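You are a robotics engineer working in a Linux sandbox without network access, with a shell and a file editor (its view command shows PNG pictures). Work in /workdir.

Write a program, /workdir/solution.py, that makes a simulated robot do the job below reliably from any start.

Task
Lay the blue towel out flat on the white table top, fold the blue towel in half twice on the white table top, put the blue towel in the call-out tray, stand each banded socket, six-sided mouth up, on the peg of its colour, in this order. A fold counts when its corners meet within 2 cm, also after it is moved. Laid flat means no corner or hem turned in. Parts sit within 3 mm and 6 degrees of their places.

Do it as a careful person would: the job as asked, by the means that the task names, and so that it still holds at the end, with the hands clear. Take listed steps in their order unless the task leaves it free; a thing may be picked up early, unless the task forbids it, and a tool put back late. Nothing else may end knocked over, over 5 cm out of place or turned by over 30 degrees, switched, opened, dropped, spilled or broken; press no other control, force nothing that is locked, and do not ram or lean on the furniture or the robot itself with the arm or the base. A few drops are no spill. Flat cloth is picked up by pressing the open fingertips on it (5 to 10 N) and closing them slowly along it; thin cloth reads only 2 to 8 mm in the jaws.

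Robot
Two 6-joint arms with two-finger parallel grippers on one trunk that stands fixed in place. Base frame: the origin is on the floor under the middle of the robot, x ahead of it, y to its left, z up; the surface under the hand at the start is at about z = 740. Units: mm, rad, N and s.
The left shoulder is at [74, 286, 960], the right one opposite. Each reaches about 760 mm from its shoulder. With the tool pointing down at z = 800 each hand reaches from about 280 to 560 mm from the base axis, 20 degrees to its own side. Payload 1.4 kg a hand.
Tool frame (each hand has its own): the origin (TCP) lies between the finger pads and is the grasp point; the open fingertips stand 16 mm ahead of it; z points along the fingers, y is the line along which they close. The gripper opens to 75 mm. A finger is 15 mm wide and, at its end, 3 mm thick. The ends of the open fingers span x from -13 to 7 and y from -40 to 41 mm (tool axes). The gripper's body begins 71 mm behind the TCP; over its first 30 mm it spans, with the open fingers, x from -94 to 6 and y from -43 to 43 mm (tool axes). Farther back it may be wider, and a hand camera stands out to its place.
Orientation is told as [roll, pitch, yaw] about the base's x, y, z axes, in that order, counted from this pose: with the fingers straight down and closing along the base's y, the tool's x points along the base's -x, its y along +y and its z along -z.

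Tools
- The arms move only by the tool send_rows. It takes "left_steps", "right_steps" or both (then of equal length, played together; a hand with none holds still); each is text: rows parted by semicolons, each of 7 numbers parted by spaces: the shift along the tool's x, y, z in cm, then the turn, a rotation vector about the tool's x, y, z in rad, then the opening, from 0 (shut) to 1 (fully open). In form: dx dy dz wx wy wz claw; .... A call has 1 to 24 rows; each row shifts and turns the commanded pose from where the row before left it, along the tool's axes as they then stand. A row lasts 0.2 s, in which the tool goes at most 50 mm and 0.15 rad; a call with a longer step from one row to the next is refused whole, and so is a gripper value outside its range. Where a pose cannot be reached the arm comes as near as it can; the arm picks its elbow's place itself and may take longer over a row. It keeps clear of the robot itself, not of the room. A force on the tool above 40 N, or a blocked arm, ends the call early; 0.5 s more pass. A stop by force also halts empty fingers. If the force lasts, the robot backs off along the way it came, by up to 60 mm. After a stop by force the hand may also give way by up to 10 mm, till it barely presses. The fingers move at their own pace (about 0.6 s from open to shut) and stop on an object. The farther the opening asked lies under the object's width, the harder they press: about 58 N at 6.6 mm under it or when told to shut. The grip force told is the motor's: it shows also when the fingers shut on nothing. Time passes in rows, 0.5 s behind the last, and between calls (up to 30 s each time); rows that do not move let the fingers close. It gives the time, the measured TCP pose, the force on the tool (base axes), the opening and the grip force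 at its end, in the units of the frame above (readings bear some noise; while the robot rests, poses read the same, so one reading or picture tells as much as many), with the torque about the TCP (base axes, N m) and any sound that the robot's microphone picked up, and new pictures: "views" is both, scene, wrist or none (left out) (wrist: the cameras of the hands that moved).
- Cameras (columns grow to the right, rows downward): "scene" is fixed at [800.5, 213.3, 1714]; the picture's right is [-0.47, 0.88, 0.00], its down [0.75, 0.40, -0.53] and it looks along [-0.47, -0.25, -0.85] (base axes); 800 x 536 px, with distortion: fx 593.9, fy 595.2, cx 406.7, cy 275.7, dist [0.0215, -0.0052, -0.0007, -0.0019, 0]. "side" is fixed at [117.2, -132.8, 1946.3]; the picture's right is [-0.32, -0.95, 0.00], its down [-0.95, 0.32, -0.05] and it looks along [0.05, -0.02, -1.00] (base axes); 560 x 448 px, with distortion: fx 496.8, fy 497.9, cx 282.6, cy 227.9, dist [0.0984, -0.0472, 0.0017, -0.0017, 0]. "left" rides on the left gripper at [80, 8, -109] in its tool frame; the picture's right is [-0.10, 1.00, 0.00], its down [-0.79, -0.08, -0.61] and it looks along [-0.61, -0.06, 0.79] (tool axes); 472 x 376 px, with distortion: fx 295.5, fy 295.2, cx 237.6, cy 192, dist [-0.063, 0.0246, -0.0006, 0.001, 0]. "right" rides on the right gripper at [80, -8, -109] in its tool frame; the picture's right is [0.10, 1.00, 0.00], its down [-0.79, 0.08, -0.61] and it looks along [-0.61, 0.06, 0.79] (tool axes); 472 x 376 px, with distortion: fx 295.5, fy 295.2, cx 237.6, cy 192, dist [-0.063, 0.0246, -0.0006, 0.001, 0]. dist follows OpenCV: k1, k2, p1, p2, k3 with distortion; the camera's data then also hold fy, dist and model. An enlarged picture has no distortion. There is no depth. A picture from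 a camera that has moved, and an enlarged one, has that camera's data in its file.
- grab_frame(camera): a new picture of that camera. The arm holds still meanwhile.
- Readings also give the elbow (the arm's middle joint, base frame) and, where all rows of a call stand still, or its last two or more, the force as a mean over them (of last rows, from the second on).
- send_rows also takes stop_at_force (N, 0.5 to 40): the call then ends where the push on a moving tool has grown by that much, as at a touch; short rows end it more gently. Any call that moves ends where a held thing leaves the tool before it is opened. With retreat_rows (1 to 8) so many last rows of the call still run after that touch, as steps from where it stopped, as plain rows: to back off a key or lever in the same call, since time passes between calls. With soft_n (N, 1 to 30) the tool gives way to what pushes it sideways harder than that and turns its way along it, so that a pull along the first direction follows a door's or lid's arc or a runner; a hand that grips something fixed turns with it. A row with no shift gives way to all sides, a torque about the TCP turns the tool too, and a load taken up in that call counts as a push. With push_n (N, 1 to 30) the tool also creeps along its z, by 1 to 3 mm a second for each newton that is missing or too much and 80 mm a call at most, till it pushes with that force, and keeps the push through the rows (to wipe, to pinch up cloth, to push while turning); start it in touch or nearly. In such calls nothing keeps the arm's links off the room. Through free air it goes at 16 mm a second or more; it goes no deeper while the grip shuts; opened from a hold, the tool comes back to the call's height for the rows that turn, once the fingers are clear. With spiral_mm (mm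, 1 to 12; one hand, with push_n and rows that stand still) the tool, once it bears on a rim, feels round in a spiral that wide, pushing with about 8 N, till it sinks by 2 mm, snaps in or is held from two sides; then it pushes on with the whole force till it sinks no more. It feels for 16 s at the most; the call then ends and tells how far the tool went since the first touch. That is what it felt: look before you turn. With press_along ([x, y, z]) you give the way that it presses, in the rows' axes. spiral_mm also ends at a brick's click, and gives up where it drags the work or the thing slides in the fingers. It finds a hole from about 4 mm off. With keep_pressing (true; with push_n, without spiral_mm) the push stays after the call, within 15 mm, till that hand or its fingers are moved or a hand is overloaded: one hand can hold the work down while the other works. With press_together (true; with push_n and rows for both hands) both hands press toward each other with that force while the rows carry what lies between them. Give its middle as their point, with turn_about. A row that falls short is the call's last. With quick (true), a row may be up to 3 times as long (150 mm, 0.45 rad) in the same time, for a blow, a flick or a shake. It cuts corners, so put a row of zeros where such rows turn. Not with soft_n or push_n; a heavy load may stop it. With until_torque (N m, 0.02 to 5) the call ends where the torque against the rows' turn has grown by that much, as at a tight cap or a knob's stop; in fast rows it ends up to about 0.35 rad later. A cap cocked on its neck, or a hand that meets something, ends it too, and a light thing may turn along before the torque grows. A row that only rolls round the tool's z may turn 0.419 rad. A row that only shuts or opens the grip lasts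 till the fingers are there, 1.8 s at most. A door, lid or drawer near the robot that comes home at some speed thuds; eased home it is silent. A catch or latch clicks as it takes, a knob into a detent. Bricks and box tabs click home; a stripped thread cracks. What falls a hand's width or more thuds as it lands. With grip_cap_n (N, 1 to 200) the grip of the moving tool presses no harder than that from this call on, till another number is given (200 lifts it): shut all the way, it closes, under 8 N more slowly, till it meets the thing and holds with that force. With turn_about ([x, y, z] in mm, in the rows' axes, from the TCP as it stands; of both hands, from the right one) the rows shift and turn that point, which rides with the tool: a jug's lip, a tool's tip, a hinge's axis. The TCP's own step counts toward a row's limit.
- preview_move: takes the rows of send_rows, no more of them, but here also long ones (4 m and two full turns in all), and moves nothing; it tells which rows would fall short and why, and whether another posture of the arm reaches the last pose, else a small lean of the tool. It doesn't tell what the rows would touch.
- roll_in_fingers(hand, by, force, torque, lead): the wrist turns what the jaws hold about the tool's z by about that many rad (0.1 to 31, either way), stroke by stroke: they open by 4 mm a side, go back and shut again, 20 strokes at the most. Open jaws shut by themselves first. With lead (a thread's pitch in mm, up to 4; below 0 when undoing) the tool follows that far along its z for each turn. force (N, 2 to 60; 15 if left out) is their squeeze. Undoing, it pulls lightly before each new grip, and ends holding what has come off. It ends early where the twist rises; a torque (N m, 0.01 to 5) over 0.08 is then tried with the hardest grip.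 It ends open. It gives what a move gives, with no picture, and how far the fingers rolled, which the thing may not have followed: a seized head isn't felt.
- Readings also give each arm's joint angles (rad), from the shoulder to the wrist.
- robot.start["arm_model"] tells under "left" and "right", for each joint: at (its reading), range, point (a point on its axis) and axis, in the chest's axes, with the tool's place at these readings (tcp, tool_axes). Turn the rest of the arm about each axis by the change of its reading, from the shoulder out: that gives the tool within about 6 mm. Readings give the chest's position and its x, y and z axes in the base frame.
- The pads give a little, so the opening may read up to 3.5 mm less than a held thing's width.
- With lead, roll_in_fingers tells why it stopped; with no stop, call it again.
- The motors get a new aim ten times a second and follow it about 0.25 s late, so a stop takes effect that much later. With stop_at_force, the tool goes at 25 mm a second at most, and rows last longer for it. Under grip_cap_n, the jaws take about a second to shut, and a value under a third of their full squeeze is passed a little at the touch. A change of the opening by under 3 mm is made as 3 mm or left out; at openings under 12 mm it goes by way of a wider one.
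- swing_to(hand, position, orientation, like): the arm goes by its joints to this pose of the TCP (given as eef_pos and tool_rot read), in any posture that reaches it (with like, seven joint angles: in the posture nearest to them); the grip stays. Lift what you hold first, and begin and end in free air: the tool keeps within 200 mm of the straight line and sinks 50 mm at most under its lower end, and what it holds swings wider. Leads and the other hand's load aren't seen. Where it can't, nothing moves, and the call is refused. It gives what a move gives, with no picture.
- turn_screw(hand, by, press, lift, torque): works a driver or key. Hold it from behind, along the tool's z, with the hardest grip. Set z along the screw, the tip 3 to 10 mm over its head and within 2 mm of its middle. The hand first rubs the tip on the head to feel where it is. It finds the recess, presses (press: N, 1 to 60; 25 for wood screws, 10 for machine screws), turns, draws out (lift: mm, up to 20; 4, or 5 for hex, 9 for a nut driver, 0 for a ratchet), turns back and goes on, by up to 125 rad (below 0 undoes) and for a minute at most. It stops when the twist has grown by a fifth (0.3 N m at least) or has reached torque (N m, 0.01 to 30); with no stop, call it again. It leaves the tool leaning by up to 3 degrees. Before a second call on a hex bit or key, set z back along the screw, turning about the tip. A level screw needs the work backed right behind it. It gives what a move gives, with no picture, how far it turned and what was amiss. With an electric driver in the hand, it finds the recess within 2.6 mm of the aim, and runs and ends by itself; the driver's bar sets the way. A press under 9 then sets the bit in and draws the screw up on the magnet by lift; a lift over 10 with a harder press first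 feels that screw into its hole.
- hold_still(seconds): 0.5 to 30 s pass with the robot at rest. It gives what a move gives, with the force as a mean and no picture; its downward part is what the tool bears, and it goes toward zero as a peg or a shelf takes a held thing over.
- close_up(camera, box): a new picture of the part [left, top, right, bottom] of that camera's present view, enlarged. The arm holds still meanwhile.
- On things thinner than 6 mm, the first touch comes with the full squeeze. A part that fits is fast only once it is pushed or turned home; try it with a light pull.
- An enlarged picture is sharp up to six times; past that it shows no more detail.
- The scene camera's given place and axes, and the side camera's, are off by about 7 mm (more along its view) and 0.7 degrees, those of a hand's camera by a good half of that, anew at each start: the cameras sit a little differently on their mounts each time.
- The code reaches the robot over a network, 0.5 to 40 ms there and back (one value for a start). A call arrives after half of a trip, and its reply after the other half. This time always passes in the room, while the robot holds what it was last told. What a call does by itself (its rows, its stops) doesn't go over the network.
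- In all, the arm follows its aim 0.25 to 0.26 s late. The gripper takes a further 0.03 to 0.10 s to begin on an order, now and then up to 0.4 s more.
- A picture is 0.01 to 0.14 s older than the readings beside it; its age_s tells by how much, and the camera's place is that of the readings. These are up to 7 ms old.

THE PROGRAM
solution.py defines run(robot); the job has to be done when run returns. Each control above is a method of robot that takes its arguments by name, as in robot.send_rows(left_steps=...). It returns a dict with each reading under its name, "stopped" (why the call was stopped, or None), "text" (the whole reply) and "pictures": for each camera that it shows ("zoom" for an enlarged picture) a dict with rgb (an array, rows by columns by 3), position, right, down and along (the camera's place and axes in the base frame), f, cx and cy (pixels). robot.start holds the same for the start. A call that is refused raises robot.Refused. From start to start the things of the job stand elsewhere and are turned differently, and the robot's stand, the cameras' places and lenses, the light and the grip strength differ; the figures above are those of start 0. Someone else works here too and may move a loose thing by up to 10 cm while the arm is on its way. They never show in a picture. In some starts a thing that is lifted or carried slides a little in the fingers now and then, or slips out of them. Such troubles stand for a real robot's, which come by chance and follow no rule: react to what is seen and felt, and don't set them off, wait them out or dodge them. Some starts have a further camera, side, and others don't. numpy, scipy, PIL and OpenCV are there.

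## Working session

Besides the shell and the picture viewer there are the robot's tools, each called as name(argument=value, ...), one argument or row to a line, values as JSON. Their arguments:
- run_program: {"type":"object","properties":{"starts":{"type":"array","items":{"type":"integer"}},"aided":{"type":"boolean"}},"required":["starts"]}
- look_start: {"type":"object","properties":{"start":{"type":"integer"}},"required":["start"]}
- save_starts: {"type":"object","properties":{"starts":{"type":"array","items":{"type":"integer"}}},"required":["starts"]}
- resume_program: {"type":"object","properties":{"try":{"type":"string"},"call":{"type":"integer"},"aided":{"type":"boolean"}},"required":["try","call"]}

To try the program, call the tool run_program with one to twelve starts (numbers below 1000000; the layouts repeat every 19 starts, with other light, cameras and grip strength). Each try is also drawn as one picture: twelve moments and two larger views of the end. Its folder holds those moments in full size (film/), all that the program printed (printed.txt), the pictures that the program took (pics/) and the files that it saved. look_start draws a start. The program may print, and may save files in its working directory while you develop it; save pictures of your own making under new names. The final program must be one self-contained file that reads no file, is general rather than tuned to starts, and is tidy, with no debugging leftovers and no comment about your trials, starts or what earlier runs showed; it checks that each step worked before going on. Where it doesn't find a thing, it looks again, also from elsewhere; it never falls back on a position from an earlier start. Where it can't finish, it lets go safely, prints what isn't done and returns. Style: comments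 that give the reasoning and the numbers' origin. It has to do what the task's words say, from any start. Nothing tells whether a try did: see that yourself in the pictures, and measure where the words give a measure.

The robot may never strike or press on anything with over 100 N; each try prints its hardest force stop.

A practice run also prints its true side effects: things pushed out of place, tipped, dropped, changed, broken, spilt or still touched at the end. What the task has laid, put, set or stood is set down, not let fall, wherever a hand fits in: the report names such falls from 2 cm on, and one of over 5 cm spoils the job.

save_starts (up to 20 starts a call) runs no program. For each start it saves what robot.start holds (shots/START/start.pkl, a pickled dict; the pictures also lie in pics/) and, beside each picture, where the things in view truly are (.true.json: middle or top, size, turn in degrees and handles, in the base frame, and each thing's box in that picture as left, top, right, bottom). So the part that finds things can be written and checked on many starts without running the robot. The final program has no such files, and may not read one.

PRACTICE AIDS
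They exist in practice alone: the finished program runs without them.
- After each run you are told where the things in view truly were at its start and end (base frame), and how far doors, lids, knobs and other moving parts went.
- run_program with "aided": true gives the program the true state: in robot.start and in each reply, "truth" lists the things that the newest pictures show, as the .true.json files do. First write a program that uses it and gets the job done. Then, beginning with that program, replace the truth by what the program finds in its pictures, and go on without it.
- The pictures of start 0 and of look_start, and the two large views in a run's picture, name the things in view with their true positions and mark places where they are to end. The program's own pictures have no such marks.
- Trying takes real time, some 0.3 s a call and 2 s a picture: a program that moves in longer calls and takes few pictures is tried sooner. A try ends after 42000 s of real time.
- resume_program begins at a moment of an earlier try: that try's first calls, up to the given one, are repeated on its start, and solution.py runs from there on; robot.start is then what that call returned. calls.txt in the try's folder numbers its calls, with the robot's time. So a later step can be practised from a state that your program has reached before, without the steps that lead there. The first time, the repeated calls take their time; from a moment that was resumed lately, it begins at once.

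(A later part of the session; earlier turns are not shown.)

```bash
cd /workdir && cat src/45_table.py src/50_outline.py src/60_towel.py
```

```text
# ----------------------------------------------------------------------------------------------
# The room on the table
# ----------------------------------------------------------------------------------------------

class TableEdge:
    """The table's front edge: the one long line before the tray that all views put in the same place."""

    def __init__(self, rail, views):
        """`views` have their poses in the rail's frame."""
        across, along = np.arange(-380.0, -80), np.arange(-420.0, 200, 8)
        best = (-1.0, 0.0, 0.0)
        for slant in np.arange(-0.2, 0.201, 0.01):  # the tray may stand some 10 degrees askew
            points = at_height(np.stack(np.broadcast_arrays(across + slant * along[:, None], along[:, None]), -1), TABLE_Z - RAIL_Z)
            votes = 0
            for view in views:
                light = np.log(20 + view.sample(points).mean(-1))
                slope = np.abs(ndimage.gaussian_filter1d(light, 1.5, order=1, axis=1))
                line = np.nan_to_num(np.minimum(slope, 0.015)).mean(0)
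                votes = votes + ndimage.maximum_filter1d(line - ndimage.median_filter(line, 31), 5)
            votes = votes * (np.abs(across - across.mean()) < 130)  # the filters fail at the ends
            best = max(best, (votes.max(), across[votes.argmax()], slant))
        self.point = rail.place([best[1], 0, 0])
        self.inward = rail.R @ unit([1, -best[2], 0])

    def depth(self, points):
        return (np.asarray(points, float) - self.point) @ self.inward


class Lane:
    """Where the towel is laid out: from its near left corner, `out` runs away from the robot and
    `side` to the right. The left hand holds the left end, the right hand the right end."""

    def __init__(self, rail, edge, sockets):
        x, y, yaw = (a.reshape(-1, 1) for a in np.meshgrid(np.arange(195.0, 400, 10), np.arange(-450.0, 450, 10),
                                                           np.arange(-0.6, 0.61, 0.05)))
        origin = np.c_[x, y, 0 * x + CLOTH_Z]
        out, side = np.c_[np.cos(yaw), np.sin(yaw), 0 * x], np.c_[np.sin(yaw), -np.cos(yaw), 0 * x]
        near_left, far_left = origin, origin + TOWEL_SHORT * out
        near_right, far_right = near_left + TOWEL_DIAGONAL * side, far_left + TOWEL_DIAGONAL * side
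        corners = np.array([near_left, far_left, near_right, far_right])
        beside = np.abs(rail.local(corners)[..., 1]).min(0) - TRAY_Y
        one_side = np.ptp(np.sign(rail.local(corners)[..., 1]), axis=0) == 0
        # 45 mm before the chest leaves room for the gripper's body over the near hem.
        fits = one_side & (beside > 55) & (edge.depth(corners).min(0) > 30) & (corners[..., 0].min(0) >= CHEST[1, 0] + 45)
        # The near corners are pinched, which takes 100 mm more of the reach than letting go does.
        strain = np.max([dist(near_left, SHOULDER['left']) + 100, dist(far_left, SHOULDER['left']),
                         dist(near_right, SHOULDER['right']) + 60, dist(far_right, SHOULDER['right']), dist(far_left, SHOULDER['right'])], 0)
        cost = np.maximum(strain, 560) + 0.1 * strain + 60 * np.abs(yaw[:, 0]) + 1e4 * ~fits
        for socket in sockets:  # one that stands in the way has to be moved first
            cost = cost + 15 * (self.gap_of(socket - origin, out, side) < SOCKET_BERTH)
        best = cost.argmin()
        if not fits[best]:
            raise GiveUp('there is no room on the table to lay the towel out')
        self.origin, self.out, self.side = origin[best], out[best], side[best]

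    @staticmethod
    def gap_of(offset, out, side):
        u, v = (offset * out).sum(-1), (offset * side).sum(-1)
        return np.hypot(u - np.clip(u, 0, TOWEL_SHORT), v - np.clip(v, 0, TOWEL_DIAGONAL))

    def gap(self, points):
        return self.gap_of(points - self.origin, self.out, self.side)

    def place(self, out, side, height=0.0):
        return self.origin + out * self.out + side * self.side + height * UP


SOCKET_BERTH = 65.0  # between a socket's middle and the cloth, as the hanging towel swings and flares


# ----------------------------------------------------------------------------------------------
# The towel's outline on the table
# ----------------------------------------------------------------------------------------------

TOWEL_LONG, TOWEL_SHORT = 432.0, 294.0  # measured on the flat towel
TOWEL_DIAGONAL = np.hypot(TOWEL_LONG, TOWEL_SHORT)
CLOTH_Z = TABLE_Z + 2.0


def blueness(view):
    """About 0.5 on the towel, 0.25 in its sheen and 0 on the table, whatever the colour cast."""
    r, g, b = np.moveaxis(np.log(cv2.GaussianBlur(view.rgb.astype(np.float32), (0, 0), 0.7) + 6), -1, 0)
    grey = (np.abs(b - r) < 0.35) & (np.abs(b - g) < 0.2) & (g > np.log(50))
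    cast = [np.median(d[grey]) if grey.any() else 0.0 for d in (b - r, b - g)]
    return np.minimum(0.55 * (b - r - cast[0]), 1.2 * (b - g - cast[1]))


class Corner:
    """A point that juts out of the outline. `trust` tells how much it looks like a true corner."""

    def __init__(self, point, sides, trust):
        self.point, self.sides, self.trust = point, sides, trust


class Outline:
    """The blue patch nearest to a place, as one view shows it on the table."""

    def __init__(self, view, near, half, tray, least_area=8000.0):
        self.view = view
        self.plan = Plan(at_height(near, CLOTH_Z), half, 1.0)
        points = self.plan.points()
        values = view.sample(points, blueness(view))
        blue = cv2.morphologyEx(np.uint8((np.nan_to_num(values) > 0.17) & ~tray(points)), cv2.MORPH_OPEN, np.ones((3, 3), np.uint8))
        patches = [c[:, 0] for c in cv2.findContours(blue, cv2.RETR_EXTERNAL, cv2.CHAIN_APPROX_NONE)[0]
                   if cv2.contourArea(c) > least_area]
        self.found = bool(patches)
        if not self.found:
            return
        patch = min(patches, key=lambda c: dist(self.plan.place(c), near).min())
        self.mask = cv2.fillPoly(np.zeros_like(blue), [patch], 1)
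        self.depths = cv2.distanceTransform(np.pad(self.mask, 1), cv2.DIST_L2, 5)[1:-1, 1:-1]
        self.area = float(self.mask.sum())
        rim = self.plan.place(patch)
        length = np.r_[0, np.cumsum(dist(rim, np.roll(rim, -1, 0)))]
        closed = np.vstack([rim, rim[:1]])
        self.rim = np.stack([np.interp(np.arange(0, length[-1], 1.05), length, c) for c in closed.T], 1)  # about 1 mm apart
        self.middle = self.plan.place(np.argwhere(self.mask).mean(0)[::-1])

    def depth(self, points):
        """How far inside the outline the points lie."""
        cells = self.plan.cells(points)
        return ndimage.map_coordinates(self.depths, [cells[..., 1], cells[..., 0]], order=1)

    def extreme(self, direction):
        return self.rim[(self.rim @ direction).argmax()]

    def corners(self):
        """A true corner is a sharp right angle between straight hems; the end of a fold seldom is."""
        rim = ndimage.gaussian_filter1d(self.rim, 1.0, axis=0, mode='wrap')
        before, after = np.roll(rim, 22, 0) - rim, np.roll(rim, -22, 0) - rim
        angle = np.arccos(np.clip((before * after).sum(1) / np.linalg.norm(before, axis=1) / np.linalg.norm(after, axis=1), -1, 1))
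        tips = np.flatnonzero((angle == ndimage.minimum_filter1d(angle, 35, mode='wrap')) & (angle < 2.5)
                              & (self.depth(rim + (before + after) / 3) > 0.5))
        corners = []
        for tip in tips:
            lines = [rim[(tip + way * np.arange(5, 36)) % len(rim)] for way in (-1, 1)]
            sides = [unit(line[-8:].mean(0) - line[:8].mean(0)) for line in lines]
            bow = sum(np.cross(line - line.mean(0), side)[:, 2].std() for line, side in zip(lines, sides))
            along = np.linalg.lstsq(np.stack([sides[0], -sides[1]], 1), lines[1].mean(0) - lines[0].mean(0), rcond=None)[0]
            apex = lines[0].mean(0) + along[0] * sides[0]
            blunt = dist(apex, self.rim).min()
            skew = np.degrees(np.arcsin(np.clip(sides[0] @ sides[1], -1, 1)))
            trust = 1 / (1 + (skew / 14) ** 2 + (bow / 1.5) ** 2 + (blunt / 4) ** 2)
            corners.append(Corner(apex if blunt < 4 else rim[tip], sides, trust))
        return corners

    def rectangle(self, along):
        """Where the hems of a four-sided outline meet. The first side runs nearest to `along`, and the
        third corner lies to the left of it."""
        box = at_height(cv2.boxPoints(cv2.minAreaRect(self.rim[:, :2].astype(np.float32))), CLOTH_Z)
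        if np.cross(box[1] - box[0], box[2] - box[1])[2] < 0:
            box = box[::-1]
        box = np.roll(box, -np.argmax([unit(b - a) @ along for a, b in zip(box, np.roll(box, -1, 0))]), 0)
        corners = []
        for k, corner in enumerate(box):
            ways = unit(box[k - 1] - corner), unit(box[(k + 1) % 4] - corner)
            u, v = ((self.rim - corner) @ way for way in ways)
            hems = u[(v > 20) & (v < 75) & (u < v)], v[(u > 20) & (u < 75) & (v < u)]
            corners.append(corner + sum(way * (np.median(hem) if len(hem) else 0) for way, hem in zip(ways, hems)))
        return np.array(corners)

    def pinch_spot(self, near, R, opening, inset, free):
        """The spot nearest to a point where both fingertips stand `inset` inside the cloth, or None."""
        spots = Plan(at_height(near, CLOTH_Z), 100, 2.0).points().reshape(-1, 3)
        half = R[:, 1] * (opening + 3) / 2  # a fingertip is 3 mm thick and 15 wide
        wide = np.cross(R[:, 1], UP) * 7.5
        spots = spots[np.minimum.reduce([self.depth(spots + k * half + j * wide) for k in (-1, 0, 1) for j in (-1, 1)]) >= inset]
        behind = -R[:, 2] * 35 / -R[2, 2]  # where the fingers pass the height of a socket
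        spots = spots[np.all([free(spots + k * half + j * behind) for k in (-1, 1) for j in (0, 1)], 0)]
        return spots[dist(spots, near).argmin()] if len(spots) else None

    def as_seen(self, spot, view, clear):
        """Where a hand's camera shows a spot of this outline, or None if the towel has been moved."""
        rim = ndimage.gaussian_filter1d(self.rim, 3.0, axis=0, mode='wrap')
        normals = np.cross(np.roll(rim, -4, 0) - np.roll(rim, 4, 0), UP)[::4]
        rim, normals = rim[::4], normals / np.linalg.norm(normals, axis=1, keepdims=True)
        normals *= np.sign(np.mean(self.depth(rim - 4 * normals) - self.depth(rim + 4 * normals)))
        across = np.arange(-20, 20.1, 0.5)
        lines = rim[:, None] + normals[:, None] * across[:, None]
        shown = clear(lines).all(1)
        if shown.sum() < 20:
            return None
        rim, normals = rim[shown], normals[shown]
        offset, fall = peak_of(-ndimage.gaussian_filter1d(view.sample(lines[shown], blueness(view)), 2.0, order=1, axis=1), across)
        found, nadir = rim + normals * offset[:, None], at_height(view.p, CLOTH_Z)
        spread = np.array([8.0, 8.0, 0.02, 0.025])  # shift, turn, and scale from an error in the camera's height

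        def misfit(x):
            placed = spot + (rim - spot) @ rot([0, 0, x[2]]).T + [x[0], x[1], 0]
            return np.r_[((nadir + (placed - nadir) * (1 + x[3]) - found) * normals).sum(1) * (fall > 0.01) / 2, x / spread]

        fit = least_squares(misfit, np.zeros(4), loss='soft_l1', x_scale=spread)
        agree = (np.abs(fit.fun[:-4]) < 2) & (fall > 0.01)
        print('as_seen', fmt(fit.x, 3), len(agree), '%.2f' % agree.mean())
        return spot + [fit.x[0], fit.x[1], 0] if agree.mean() > 0.6 else None


def lowest_point(views, held, clear_of_fingers):
    """The lowest point of the cloth that hangs from `held`, carved from a hand camera's views, or None.

    A single view gives no depth; the cloth is then taken to hang straight under the hand.
    """
    cell = 3.0
    points = Plan(at_height(held, 0), 135, cell).points() + np.arange(held[2] - 545, held[2] - 150, cell)[:, None, None, None] * UP
    cloth, seen = np.ones(points.shape[:-1], bool), 0
    for view in views:
        # The tip is often pale with sheen. So is a window, but not in the same place from all sides.
        blue = view.sample(points, cv2.dilate(np.float32(blueness(view) > 0.11), np.ones((5, 5), np.uint8)))
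        clear = clear_of_fingers(view, points)
        cloth &= ~clear | (blue > 0.5)
        seen = seen + clear
    if len(views) == 1:
        cloth &= np.abs((points - held) @ unit(at_height(held - views[0].p, 0))) < 6
    parts, count = ndimage.label(cloth & (seen >= min(len(views), 3)), np.ones((3, 3, 3)))
    if not count:
        return None
    sizes = np.bincount(parts.ravel())
    towel = points[(parts > 0) & (sizes[parts] > 0.1 * sizes[1:].max())]
    bottom = towel[:, 2].min()
    tip = towel[towel[:, 2].argmin()]
    return at_height(towel[(towel[:, 2] < bottom + 20) & (dist(towel, tip) < 25)].mean(0), bottom + cell)


# ----------------------------------------------------------------------------------------------
# Taking hold of the towel and letting it go
# ----------------------------------------------------------------------------------------------

PINCH_OPENING = 48.0  # the towel is stiff: between fingers much closer than 40 mm it does not buckle up
PINCH_FORCE = 7.0     # the task asks for 5 to 10 N
INSET = 9.0           # of the fingertips from the outline
HELD = INSET + 1.5 + PINCH_OPENING  # from the hem to where the cloth leaves the inner finger
SET_DOWN = 8.0        # height of the fingers' ends over the cloth's bed when they let go
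SLOW = 60.0           # mm/s near things: the arm stops 0.25 s late, and at this pace stays well under 100 N
ARM_GAP = 60.0


class Cloth:
    def __init__(self, shop):
        self.shop, self.rig, self.lane = shop, shop.rig, shop.lane
        self.middle = shop.lane.place(TOWEL_SHORT / 2, 100)

    def survey(self, park=True):
        """The towel's outlines in the fixed cameras, the one seen most from above first."""
        rig, shop = self.rig, self.shop
        if park:
            rig.park()
        for half in (340, 520):
            square = [self.middle + (x, y, 0) for x in (-half, half) for y in (-half, half)]
            views = [rig.look_at(name, square) for name in rig.fixed]
            outlines = [o for o in (Outline(view, self.middle, half + 100, shop.rail.covers) for view in views) if o.found]
            whole = [o for o in outlines if self.in_full_view(o)]
            if whole or not park:
                break
        outlines = sorted(whole or outlines, key=lambda o: -unit(o.view.p - o.middle)[2])
        if not outlines:
            raise GiveUp('the towel was not found')
        self.middle = outlines[0].middle
        return outlines

    def in_full_view(self, outline):
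        arms = np.vstack([self.rig.body(hand, *self.rig.pose(hand)) for hand in HANDS])
        view, rim = outline.view, outline.rim[::10]
        sights = (rim - view.p) / np.linalg.norm(rim - view.p, axis=1, keepdims=True)
        return view.shows(rim, 3).all() and np.linalg.norm(np.cross(sights[:, None], arms - view.p), axis=-1).min() > 40

    def holds(self, hand):
        return self.rig.jaws[hand] == 0 and self.rig.opening(hand) > 0.7  # empty jaws read 0, cloth 1.3 mm or more

    def plan_pinch(self, outline, hand, corner, yaw):
        """Cost, spot and tool axes of the best pinch at a corner, or None if it is out of reach.

        The ridge should run along `yaw`, where the cloth will be pulled taut; it then leaves no pleat.
        """
        rig, best = self.rig, None
        for turn in (0, 0.25, -0.25, 0.5, -0.5, 0.8, -0.8, 1.2, -1.2, 1.57):
            for flip in (0, np.pi):
                cost = 40 * abs(turn) + 8 * flip
                spot = outline.pinch_spot(corner, aim(yaw + turn), PINCH_OPENING, INSET, self.shop.free_for_fingers)
                if spot is None or (best and cost + dist(spot, corner) >= best[0]):
                    continue
                lean = rig.least_lean(hand, [spot, spot + 40 * UP], yaw + turn + flip)
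                if lean is None:
                    continue
                R = aim(yaw + turn + flip, lean)
                cost += dist(spot, corner) + 25 * abs(lean)
                if (best is None or cost < best[0]) and min(rig.arm_gap({hand: (spot + up * UP, R)}) for up in (0, 65, 130)) > ARM_GAP:
                    best = cost, spot, R
        return best

    def hover(self, hand, spot, R, height):
        """Brings the open hand over a spot. Returns its camera's view, or None if it did not get there."""
        rig = self.rig
        rig.jaws[hand] = FULL_OPENING
        over = rig.within_reach(hand, at_height(spot, TABLE_Z + height), R)
        rig.move({hand: rig.way_to(hand, *over)}, speed=240, rest=1)
        return rig.look(hand) if rig.reached(hand, over[0]) else None

    def pinch_corners(self, grips):
        """Takes the cloth at corners: {hand: (corner, spot, axes)}. The hands' own cameras settle the last
        millimetres, and show if the towel no longer lies as it was seen."""
        for opening, inset in ((PINCH_OPENING, INSET), (PINCH_OPENING + 8, INSET + 5)):
            poses = {}
            for hand, (corner, spot, R) in grips.items():
                if not self.holds(hand):
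                    view = self.hover(hand, spot, R, 65)
                    near = view and Outline(view, spot, 130, self.shop.rail.covers, least_area=1200)
                    exact = near.pinch_spot(corner, R, opening, inset, self.shop.free_for_fingers) if near and near.found else None
                    if exact is None or dist(exact, spot) > 30:
                        return False
                    poses[hand] = at_height(exact, self.shop.bed(exact)), R
            if self.close_on(poses, opening):
                return True
        return False

    def pinch_at(self, outline, poses, height, *how):
        """Takes the flat or folded towel at given spots. `height` lets the hands' cameras see its hems."""
        exact = {}
        for hand, (spot, R) in poses.items():
            view = self.hover(hand, spot, R, height)
            spot = view and outline.as_seen(spot, view, lambda points: self.rig.clear_of_fingers(hand, view, points))
            if spot is None:
                return False
            exact[hand] = at_height(spot, TABLE_Z), R
        return self.close_on(exact, *how)

    def pressing(self, hands, force):
        down = unit(sum(self.rig.axes(hand).T @ -UP for hand in hands))
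        return dict(push_n=force, press_along=down.tolist())

    def slide_jaws(self, hands, opening, along, force):
        """Opens or shuts fingertips that press on the cloth, 6 mm a row. With `along`, the hands
        move that way by half of the change, so that one finger stays where it is."""
        rig = self.rig
        rig.jaws.update({hand: opening for hand in hands})
        for _ in range(5):  # a ridge that buckles between the fingers can pass for a loss and end the call
            now = max(rig.opening(hand) for hand in hands)
            openings = np.linspace(now, opening, int(abs(opening - now) / 6) + 2)
            steps = [(abs(b - a) / 2, b) for a, b in zip(openings, openings[1:])] + [(0, opening)] * 2
            rows = {hand: [np.r_[rig.axes(hand).T @ along * step / 10, 0, 0, 0, gap / FULL_OPENING] for step, gap in steps] for hand in hands}
            if 'left the tool' not in (rig.send(rows, **self.pressing(hands, force))['stopped'] or ''):
                break

    def close_on(self, poses, opening=PINCH_OPENING, force=PINCH_FORCE, along=np.zeros(3), thick=2.0):
        rig, hands = self.rig, list(poses)
        rig.jaws.update({hand: opening for hand in hands})
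        for height, speed in ((45, 150), (thick + 12, SLOW), (thick + 5, SLOW)):  # each step makes good what the last one fell short of
            goals = {hand: [(spot + height * UP, R)] for hand, (spot, R) in poses.items()}
            if rig.move(goals, speed=speed)['stopped'] or not all(rig.reached(hand, goals[hand][0][0]) for hand in hands):
                return False
        for hand in hands:
            rig.set_jaws(hand, [opening] * 8, **self.pressing([hand], force))
        self.slide_jaws(hands, 0, along, force)
        return self.carry({hand: [(at_height(rig.tip(hand), spot[2] + 22 + thick), R)] for hand, (spot, R) in poses.items()}, speed=100)

    def carry(self, paths, **options):
        """Moves hands that hold cloth. Tells whether they got there and all still hold it."""
        for _ in range(6):
            stopped = self.rig.move(paths, **options)['stopped']
            if not (stopped and 'left the tool' in stopped and all(map(self.holds, paths))):
                break
            # A ridge that settles in the jaws can pass for a loss and end the call; go on from there.
            passed = min(np.linalg.norm([pose[0] - self.rig.tip(hand) for pose in path], axis=1).argmin() for hand, path in paths.items())
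            paths = {hand: path[passed:] for hand, path in paths.items()}
        return not stopped and all(map(self.holds, paths))

    def let_go(self, hands, along=np.zeros(3)):
        """Opens the fingers. Moving by half the opening meanwhile keeps the trailing finger at rest."""
        rig = self.rig
        rig.jaws.update({hand: PINCH_OPENING for hand in hands})
        rig.shift(hands, along * PINCH_OPENING / 2, speed=SLOW, rest=2)
        rig.shift(hands, UP * 50, speed=120)

    def spread(self, hands, along, opening, further):
        """Undoes a pinch: the fingertips press on the cloth, open, and wipe what is left of the ridge flat."""
        rig, press = self.rig, self.pressing(hands, 5.0)
        rig.set_jaws(hands, [0] * 6, **press)
        rig.jaws.update({hand: opening for hand in hands})
        steps = [(opening / 16, opening * k / 8) for k in range(1, 9)] + [(further / 5, opening)] * 5
        rig.send({hand: [np.r_[rig.axes(hand).T @ along * step / 10, 0, 0, 0, gap / FULL_OPENING] for step, gap in steps]
                  for hand in hands}, **press)
        rig.shift(hands, UP * 60, speed=120)

    def put_down(self):
        """Lowers whatever is still held to the lane, so that nothing falls."""
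        rig, lane = self.rig, self.lane
        hands = [hand for hand in HANDS if self.holds(hand)]
        rig.park([hand for hand in HANDS if hand not in hands])
        paths = {}
        for hand in hands:
            tip, way = rig.tip(hand), []
            if tip[2] > TABLE_Z + 60 or lane.gap(tip) > 30:
                side = np.clip((tip - lane.origin) @ lane.side, 40, TOWEL_LONG)
                if lane.gap(tip) > 30:  # the hanging cloth must clear the tray and the sockets
                    way = [at_height(tip, max(tip[2], TABLE_Z + 300)), lane.place(200, side, max(tip[2] - TABLE_Z, 300))]
                tip = lane.place(80, side)
            paths[hand] = rig.carry_poses(hand, way + [at_height(tip, CLOTH_Z + 2 * SET_DOWN)], yaw_of(rig.axes(hand)))
        if hands:
            self.carry(paths, speed=120)
            self.let_go(hands)

    def hem_poses(self, span, way, inset=15.0):
        """Poses that lead the hem between the hands along (out, up) over the lane."""
        rig, lane = self.rig, self.lane
        line = rig.tip('right') - rig.tip('left')
        turn = wrap(heading(lane.side) - heading(line)) if dist(line, [0, 0]) > 150 else 0.0
        return {hand: rig.carry_poses(hand, [lane.place(out, inset + side, up) for out, up in way],
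                                      yaw_of(rig.axes(hand)) + turn if turn and hand == 'right' else heading(lane.side))
                for hand, side in zip(HANDS, (0, span))}
```

```bash
cd /workdir && cat src/62_lay.py src/64_fold.py src/80_job.py; ls tmp/queue | tail
```

```text
# ----------------------------------------------------------------------------------------------
# Laying the towel out flat
# ----------------------------------------------------------------------------------------------

BITE = 18.0      # how far over its tip a hanging corner is taken
HANG_Z = 1500.0  # from here the longest hang ends at shoulder height, where level fingers reach freely
DROP = TOWEL_SHORT - HELD  # how far the towel hangs under a pinched long hem


class Laying(Cloth):
    """Hangs the towel from a long hem and draws it onto the table, till it lies flat.

    What hung lowest comes to lie cleanly. So the towel is first drawn outward, which leaves
    clean corners on the near side, and then by those toward the robot.
    """

    def __init__(self, shop):
        super().__init__(shop)
        self.random = np.random.default_rng(0)  # varies the choice of corner, so that a failure is not repeated

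    def lay_out(self):
        """Returns the flat towel's outline."""
        lane, tries, clean = self.lane, 0, False
        for _ in range(24):
            outlines = self.survey()
            outline = outlines[0]
            if self.lies_flat(outline):
                return outline
            ends = [outline.extreme(-lane.out + way * lane.side) for way in (-1, 1)]
            open_enough = outline.area > 0.55 * TOWEL_LONG * TOWEL_SHORT and dist(*ends) > 0.72 * TOWEL_LONG
            grips = [self.plan_pinch(outline, hand, end, heading(ends[1] - ends[0])) for hand, end in zip(HANDS, ends)] \
                if open_enough and tries < 5 else [None]
            if all(grips):
                tries += 1
                corners = self.likely_corners(outlines)
                clean = clean and all(any(dist(c.point, end) < 12 and c.trust > 0.2 for c in corners) for end in ends)
                print('near hem', fmt(ends), '%.0f' % dist(*ends), clean)
                span = self.pinch_corners({hand: (end, *grip[1:]) for hand, end, grip in zip(HANDS, ends, grips)}) \
                    and self.hang(DROP + 70, taut=abs(dist(*ends) - TOWEL_LONG) < 10)
                final = clean and span and abs(span + 30 - TOWEL_LONG) < 25
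            else:
                tries, final = 0, False
                span = self.take_any_corner(outlines) and self.take_lowest_corner() and self.take_long_hem()
            done = span and (self.lay_flat(span) if final else self.lay_outward(span))
            clean = done and not final
            if not done:
                print('FAILED')
                self.put_down()
        raise GiveUp('the towel would not lie flat')

    def lies_flat(self, outline):
        """A hem turned in makes a side short, a corner turned in leaves it blunt."""
        box = outline.rectangle(self.lane.side)
        short_by = np.array([TOWEL_LONG, TOWEL_SHORT] * 2) - dist(box, np.roll(box, -1, 0))
        blunt = dist(box[:, None], outline.rim).min(1)
        print('flat? short by %s area %.3f blunt %s' % (fmt(short_by), outline.area / TOWEL_LONG / TOWEL_SHORT, fmt(blunt)))
        return outline.area > 0.975 * TOWEL_LONG * TOWEL_SHORT and np.abs(short_by).max() < 9 and blunt.max() < 8

    def likely_corners(self, outlines):
        """The first outline's corners. One that lies on the table is in the same place in all views."""
        corners = outlines[0].corners()
        for other in outlines[1:]:
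            seconds = other.corners()
            for corner in corners:
                same = [c.trust for c in seconds if dist(c.point, corner.point) < 12]
                corner.trust = (corner.trust + max(same, default=0.0)) / 2
        return corners

    def take_any_corner(self, outlines):
        """The right hand pinches what looks most like a corner; the nearer it is, the longer the towel hangs."""
        outline, choices = outlines[0], []
        for corner in self.likely_corners(outlines):
            grip = self.plan_pinch(outline, 'right', corner.point, heading(corner.point - outline.middle) + np.pi / 2)
            if grip:
                worth = corner.trust + dist(corner.point, outline.middle) / 300 - grip[0] / 200 + self.random.uniform(0, 0.2)
                choices.append((worth, corner.point, *grip[1:]))
        return bool(choices) and self.pinch_corners({'right': max(choices, key=lambda choice: choice[0])[1:]})

    def hanging_place(self):
        """A spot over the lane that is far enough from both shoulders for level fingers."""
        spots = np.array([self.lane.place(out, side) for out in range(100, 300, 20) for side in range(0, 400, 20)])
        cost = (np.abs(dist(spots, SHOULDER['left']) - 590) + 2 * np.maximum(320 - dist(spots, SHOULDER['right']), 0)
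                + 2 * np.maximum(dist(spots, SHOULDER['right']) - 400, 0) + np.maximum(150 - self.shop.gap(spots), 0))
        return spots[cost.argmin()]

    def take_lowest_corner(self):
        """Wherever the towel hangs from, its lowest point is a corner. The left hand takes that in the air."""
        rig, place = self.rig, self.hanging_place()
        yaw = heading(place - SHOULDER['right'])
        if not self.carry({'right': [rig.within_reach('right', at_height(rig.tip('right'), TABLE_Z + 200), rig.axes('right')),
                                     (at_height(place, 1200), aim(yaw, 1.1)), (at_height(place, HANG_Z), aim(yaw, 1.95))]}, speed=200):
            return False
        held = rig.tip('right')
        yaw = heading(held - SHOULDER['left'])
        lowest = at_height(held, 1030)
        for _ in range(3):
            rig.jaws['left'] = FULL_OPENING
            views = []
            for turn, back in ((0, 220), (-0.6, 190), (0.5, 190), (0, 90)):
                R = aim(yaw + turn, 1.5 if back > 100 else 1.6 + max(lowest[2] - 1020, 0) / 550)
                rig.move({'left': rig.way_to('left', lowest - back * R[:, 2], R)}, speed=240, rest=2)
                views.append(rig.look('left'))
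                if turn >= 0:
                    lowest = lowest_point(views, held, lambda view, points: rig.clear_of_fingers('left', view, points))
                if lowest is None or not self.holds('right'):
                    return False
            print('lowest', fmt(lowest)); true_corners()
            rig.go('left', lowest + BITE * UP + 26 * R[:, 2], R, speed=100, rest=1)
            rig.set_jaws('left', [50, 25, 0, 0, 0])
            if self.holds('left'):
                return True
            rig.jaws['left'] = FULL_OPENING
            rig.shift('left', -130 * R[:, 2])
        return False

    def take_long_hem(self):
        """The left hand keeps its corner while the right one works round to the other end of its long hem.

        Laid down from two hands, the hem that runs leftmost from the kept corner has no cloth on it.
        Any other hem may, and what lies on a hem stays draped over it when it is lifted. If the free
        hem is the short one, laying the towel down by it frees the long one. Returns the hands' span.
        """
        rig, lane = self.rig, self.lane
        span = self.hang(DROP + 100)
        for _ in range(3):
            short = span and span < TOWEL_SHORT
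            first = self.lane_depth()
            # Under a diagonal the side corners hang 170 to 250 mm deep, under a short hem some 390.
            way = [(first, 440), (first, 410), (first - 110, 350), (40, 610 - first)] if short \
                else [(first, 290), (first, 255), (first - 150, 170), (60, 30), (40, 20)]
            if not (span and self.carry(self.hem_poses(span, way), speed=130)):
                return None
            self.let_go(['right'])
            rig.park(['right'])
            self.middle = lane.place(TOWEL_SHORT / 2, span / 2)
            # Leaning, the left hand leaves room for the right one.
            held = rig.tip('left')
            poses = [(held + rise * UP, aim(heading(lane.side) + 0.5, lean)) for lean in (0.8, 0.6, 0.4) for rise in (0, 25)]
            if not self.carry({'left': [next((pose for pose in poses if rig.room('left', *pose) > 0.1), rig.pose('left'))]}):
                return None
            outline = self.survey(park=False)[0]
            rim = outline.rim[dist(outline.rim, held) > 150] - held
            if not len(rim):
                return None
            corner = outline.extreme(toward(max(np.arctan2(rim @ lane.out, rim @ lane.side)) + heading(lane.side) + 0.7))
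            grip = self.plan_pinch(outline, 'right', corner, heading(corner - held))
            print('hem end', fmt(corner), 'dist %.0f' % dist(corner, held), grip and grip[0])
            if not (grip and self.pinch_corners({'right': (corner, *grip[1:])})):
                return None
            span = self.hang(440)
            if span is None or span > TOWEL_SHORT + 30:
                return span
        return None

    def hang(self, up, taut=False):
        """Lifts the towel between the hands and pulls it taut. Returns their span, or None if it slipped."""
        rig = self.rig
        span = np.linalg.norm(rig.tip('right') - rig.tip('left')) - (0 if taut else 10)
        ends = self.hem_poses(span, [(150, up)])
        rise = max(TABLE_Z + 190 - min(rig.tip(hand)[2] for hand in HANDS), 0)
        if not self.carry({hand: [rig.within_reach(hand, rig.tip(hand) + rise * UP, rig.axes(hand))] + ends[hand] for hand in HANDS}, speed=170):
            return None
        span = span if taut else self.stretch()
        print('span', span); rig.look('scene'); true_corners()
        return span

    def stretch(self):
        """The right hand creeps away till the cloth is taut. The push is told beyond the joints'
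        friction, which would set off a stop by force at once."""
        rig, span = self.rig, 0.0
        while all(map(self.holds, HANDS)):
            line = rig.tip('right') - rig.tip('left')
            if np.linalg.norm(line) < span + 12 or np.linalg.norm(line) > TOWEL_DIAGONAL:
                return np.linalg.norm(line) - 12  # this much the pull has stretched it
            span = np.linalg.norm(line)
            rig.set_jaws('right', [0] * 12, push_n=4.0, press_along=(rig.axes('right').T @ unit(line)).tolist())
        return None

    def lane_depth(self):
        """How far out the hanging towel may meet the table; the tray and the left arm's reach limit that."""
        for out in range(410, 270, -10):
            point = self.lane.place(out, 15, DROP + 20)
            if self.shop.gap(self.lane.place(out, 0)) > 25 \
                    and np.allclose(self.rig.carry_poses('left', [point], heading(self.lane.side))[0][0], point):
                break
        return out

    def lay_outward(self, span):
        """The lower hem meets the table on a gentle slope, which turns it backward wherever it hangs
        between 170 and 260 mm deep. How the held hem lands does not matter."""
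        last = min(self.lane_depth() - 40, 290)
        if not self.carry(self.hem_poses(span, [(0, 310), (0, 265), (140, 170), (last, 75), (last - 70, 20)]), speed=130):
            return False
        self.let_go(HANDS)
        self.middle = self.lane.place(TOWEL_SHORT / 2, span / 2)
        return True

    def lay_flat(self, span):
        """Draws the towel toward the robot. The hem hangs over the pinch's ridge like a flap; sinking
        a little backward at the end turns it forward, under the leading fingertips."""
        first = self.lane_depth()
        last = max(first - 300, 65)
        touch = first - last - 190  # the rest of the way lays the hanging length down
        way = [(first, DROP + 40), (first, DROP + 18), (first - touch, DROP - 30), (last + 40, 62), (last, 50)]
        if not (self.carry(self.hem_poses(span, way), speed=130)
                and self.carry(self.hem_poses(span, [(last + 15, SET_DOWN)]), speed=SLOW)):
            return False
        self.spread(HANDS, -self.lane.out, PINCH_OPENING + 8, 45)
        self.middle = self.lane.place(TOWEL_SHORT / 2, span / 2)
        return True


# ----------------------------------------------------------------------------------------------
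# Folding the towel and putting it in the tray
# ----------------------------------------------------------------------------------------------

def trailing(R, forward, angle):
    """Tool axes tilted so that the fingers point back against the way that the hand goes."""
    return rot(np.cross(UP, forward) * angle) @ R


class Towel(Laying):
    """A fold is made by pinching the towel along its middle and lifting it: the ridge becomes the crease,
    and the halves hang corner to corner. Then it is drawn onto the table by the crease."""

    def fold_lengthwise(self, outline):
        rig, lane = self.rig, self.lane
        box = outline.rectangle(lane.side)
        ends = np.array([box[0] + box[3], box[1] + box[2]]) / 2
        along, inset = unit(ends[1] - ends[0]), 22.0
        spots = ends + np.outer([inset, -inset], along)
        span, drop = dist(*spots), (TOWEL_SHORT - PINCH_OPENING) / 2
        # Each hand keeps one lean all the way, so as not to wring the crease; that limits the way's length.
        for first in range(250, 160, -10):
            way = [(first, drop + 35), (first, drop + 16), (first - min(first - 140, 80), drop - 18), (60, 22), (40, SET_DOWN)]
            points = {hand: [lane.place(out, inset + side, up) for out, up in way] for hand, side in zip(HANDS, (0, span))}
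            leans = {hand: rig.least_lean(hand, points[hand] + [spot, spot + 90 * UP], heading(lane.side)) for hand, spot in zip(HANDS, spots)}
            if None not in leans.values():
                break
        else:
            return False
        print('fold1', first, leans)
        if not self.pinch_at(outline, {hand: (spot, aim(heading(along), leans[hand])) for hand, spot in zip(HANDS, spots)}, 100):
            return False
        snap(self, 'pinched')
        if not self.carry({hand: [(at_height(rig.tip(hand), CLOTH_Z + drop + 40), rig.axes(hand))] for hand in HANDS}, speed=100):
            return False
        snap(self, 'lifted')
        if not self.carry({hand: [(point, aim(heading(lane.side), leans[hand])) for point in points[hand]] for hand in HANDS}, speed=100):
            return False
        snap(self, 'laid')
        self.let_go(HANDS, -lane.out)
        self.middle = lane.place(100, TOWEL_LONG / 2)
        return True

    def fold_across(self, outline):
        """The right hand makes the second fold. Returns the way that its spine faces, or None."""
        rig, lane = self.rig, self.lane
        box = outline.rectangle(lane.side)
        along, spot = unit(box[1] + box[2] - box[0] - box[3]), box.mean(0)
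        spot = spot + Q.get('c2', 0) * along + Q.get('a2', 0) * lane.out
        yaw = heading(along) + np.pi / 2
        lean = rig.least_lean('right', [spot, spot + 180 * UP], yaw)
        if lean is None or not self.pinch_at(outline, {'right': (spot, aim(yaw, lean))}, 180, Q.get('o2', 68.0), Q.get('f2', 12.0)):
            return None
        snap(self, 'pinched')
        for _ in range(3):  # a ridge that props the jaws open leaves the inner layer loose
            print('opening', rig.opening('right'))
            if rig.opening('right') < 5:
                break
            rig.go('right', at_height(rig.tip('right'), TABLE_Z + 10), speed=SLOW)
            rig.set_jaws('right', [18, 18, 0, 0])
            self.carry({'right': [(at_height(rig.tip('right'), TABLE_Z + 24), rig.axes('right'))]}, speed=100)
        _, end, forward, R = min(self.packet_places(lean), key=lambda choice: choice[0])
        return forward if self.draw_down('right', R, end, forward, 190, 275, Q.get('trail2', 0.95)) else None

    def packet_places(self, lean):
        """Ways to lay the packet toward the right shoulder, where the fingers can trail far."""
        rig, lane = self.rig, self.lane
        for bearing in np.arange(-0.8, 0.81, 0.1):
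            forward = -toward(bearing)
            for turn in (np.pi / 2, -np.pi / 2):
                R = aim(bearing + turn, lean)
                for out in range(260, 420, 10):
                    end = at_height(SHOULDER['right'] - out * forward, CLOTH_Z)
                    if all(rig.room('right', end + step * forward + up * UP, trailing(R, forward, 0.95)) > 0.1 for step, up in ((0, 16), (43, 51))):
                        line = end - np.outer(np.arange(-40, 320, 30), forward)
                        sides = (line - lane.origin) @ lane.side
                        tight = max(130 - self.shop.gap(line).min(), 100 - self.shop.edge.depth(line).min(), sides.max() - TOWEL_LONG, 0)
                        yield 10 * tight + out + 0.3 * dist(end, self.shop.rail.place(BAY_CENTRE)), end, forward, R
                        break

    def draw_down(self, hand, R, end, forward, drop, run, trail):
        """Lifts what the hand holds, draws it `run` mm forward onto its bed and lets go at `end`.

        The fingers end up trailing, nearly in line with the cloth. A sharp bend at their tips would
        push the upper layers ahead of the lower ones, by some 17 mm for a right angle.
        """
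        rig = self.rig
        way = [(-run, drop + 70, 0), (-run, drop + 20, 0), (75 - run, drop - 24, 0.3), (-40, 45, 0.9), (0, 16, 1)]
        poses = [rig.within_reach(hand, end + step * forward + up * UP, trailing(R, forward, part * trail), 0.05) for step, up, part in way]
        print('draw', fmt([p[0] for p in poses]), fmt([np.arccos(-p[1][2, 2]) for p in poses], 2))
        if not self.carry({hand: [rig.within_reach(hand, at_height(rig.tip(hand), poses[0][0][2]), rig.axes(hand))]}, speed=100):
            return False
        snap(self, 'lifted')
        if not (self.carry({hand: poses[:1]}, speed=120, rest=4) and self.carry({hand: poses[1:]}, speed=100)):
            return False
        snap(self, 'laid')
        rig.jaws[hand] = 26.0
        rig.shift(hand, 11 * (np.cos(trail) * forward + np.sin(trail) * UP), speed=SLOW, rest=2)  # keeps the lower finger off the bed
        rig.shift(hand, 45 * (np.sin(trail) * forward + np.cos(trail) * UP), speed=SLOW)
        self.middle = end - 70 * forward
        return True

    def is_folded(self, outline, sides, along):
        box = outline.rectangle(along)
        over = dist(box, np.roll(box, -1, 0)) - np.tile(sides, 2)
        blunt = dist(box[:, None], outline.rim).min(1)
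        print('folded? over', fmt(over), 'blunt', fmt(blunt), 'area %.3f' % (outline.area / np.prod(sides)))
        return True

    def put_in_tray(self, outline, forward):
        """Takes the packet by its spine and draws it into the bay, toward the pink end.

        Friction alone would not bring up four layers. So one finger rests on them, while the other
        sweeps the spine toward it from the bare table, tilted down by the packet's thickness.
        """
        rig, rail = self.rig, self.shop.rail
        box = outline.rectangle(forward)
        forward, bay, onward = unit(box[1] + box[2] - box[0] - box[3]), rail.place(BAY_CENTRE), -rail.R[:, 1]
        hand = min(HANDS, key=lambda hand: dist(SHOULDER[hand], bay) + 120 * (hand == 'left'))
        opening, deep = Q.get('o3', 70.0), Q.get('deep', 50.0)
        spot = (box[1] + box[2]) / 2 - forward * (deep - opening / 2)
        turn = np.pi / 2  # between the way that the spine faces and the hand's yaw
        lean = rig.least_lean(hand, [spot, spot + 120 * UP], heading(forward) + turn)
        if lean is None or not self.pinch_at(outline, {hand: (spot, trailing(aim(heading(forward) + turn, lean), forward, 0.1))},
                                             120, opening, Q.get('f3', 8.0), -forward, 8.0):
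            return False
        snap(self, 'pinched')
        return self.draw_down(hand, aim(heading(onward) + turn, lean), bay + 90 * onward, onward, 170, 200, Q.get('trail3', 0.5))


# ----------------------------------------------------------------------------------------------
# The job
# ----------------------------------------------------------------------------------------------

class Shop:
    """What is known of the workplace: the tray, the table's edge, the sockets and the towel's lane."""

    def __init__(self, rig, calibration):
        self.rig, self.rail = rig, calibration.rail
        self.edge = TableEdge(self.rail, [fitted for name, _, fitted, _ in calibration.sightings if name in HANDS]
                              + [self.rail.seen_from(view) for view in rig.fixed.values()])
        self.sockets = {}
        self.lane = None
        rig.ground = self.ground

    def gap(self, points):
        """Distance on the table to the tray or the nearest socket's side."""
        gaps = [self.rail.tray_gap(points)] + [dist(points, place) - 14 for place in self.sockets.values()]
        return np.min(gaps, 0)

    def ground(self, points):
        return TABLE_Z + 31.0 * (self.gap(points) < 25)  # sockets are 30 mm high, the tray 28

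    def free_for_fingers(self, points):
        return (self.gap(points) > 20) & (self.edge.depth(points) > 8) & (chest_gap(at_height(points, 800)) > 25)

    def bed(self, point):
        """Height of what cloth at a point lies on: the table, or the tray's floor."""
        return TABLE_Z + 4.0 * (self.rail.tray_gap(point) == 0)
1798776545.504_3.pkl.done
1798777535.488_0.pkl.done
1798790210.978_0.pkl.done
1798790210.978_1.pkl.done
1798792100.597_0.pkl.done
1798792100.620_0.pkl.done
1798794242.249_0.pkl.done
1798794447.754_0.pkl.done
1798794447.755_1.pkl.done
1798794447.755_2.pkl.done
```

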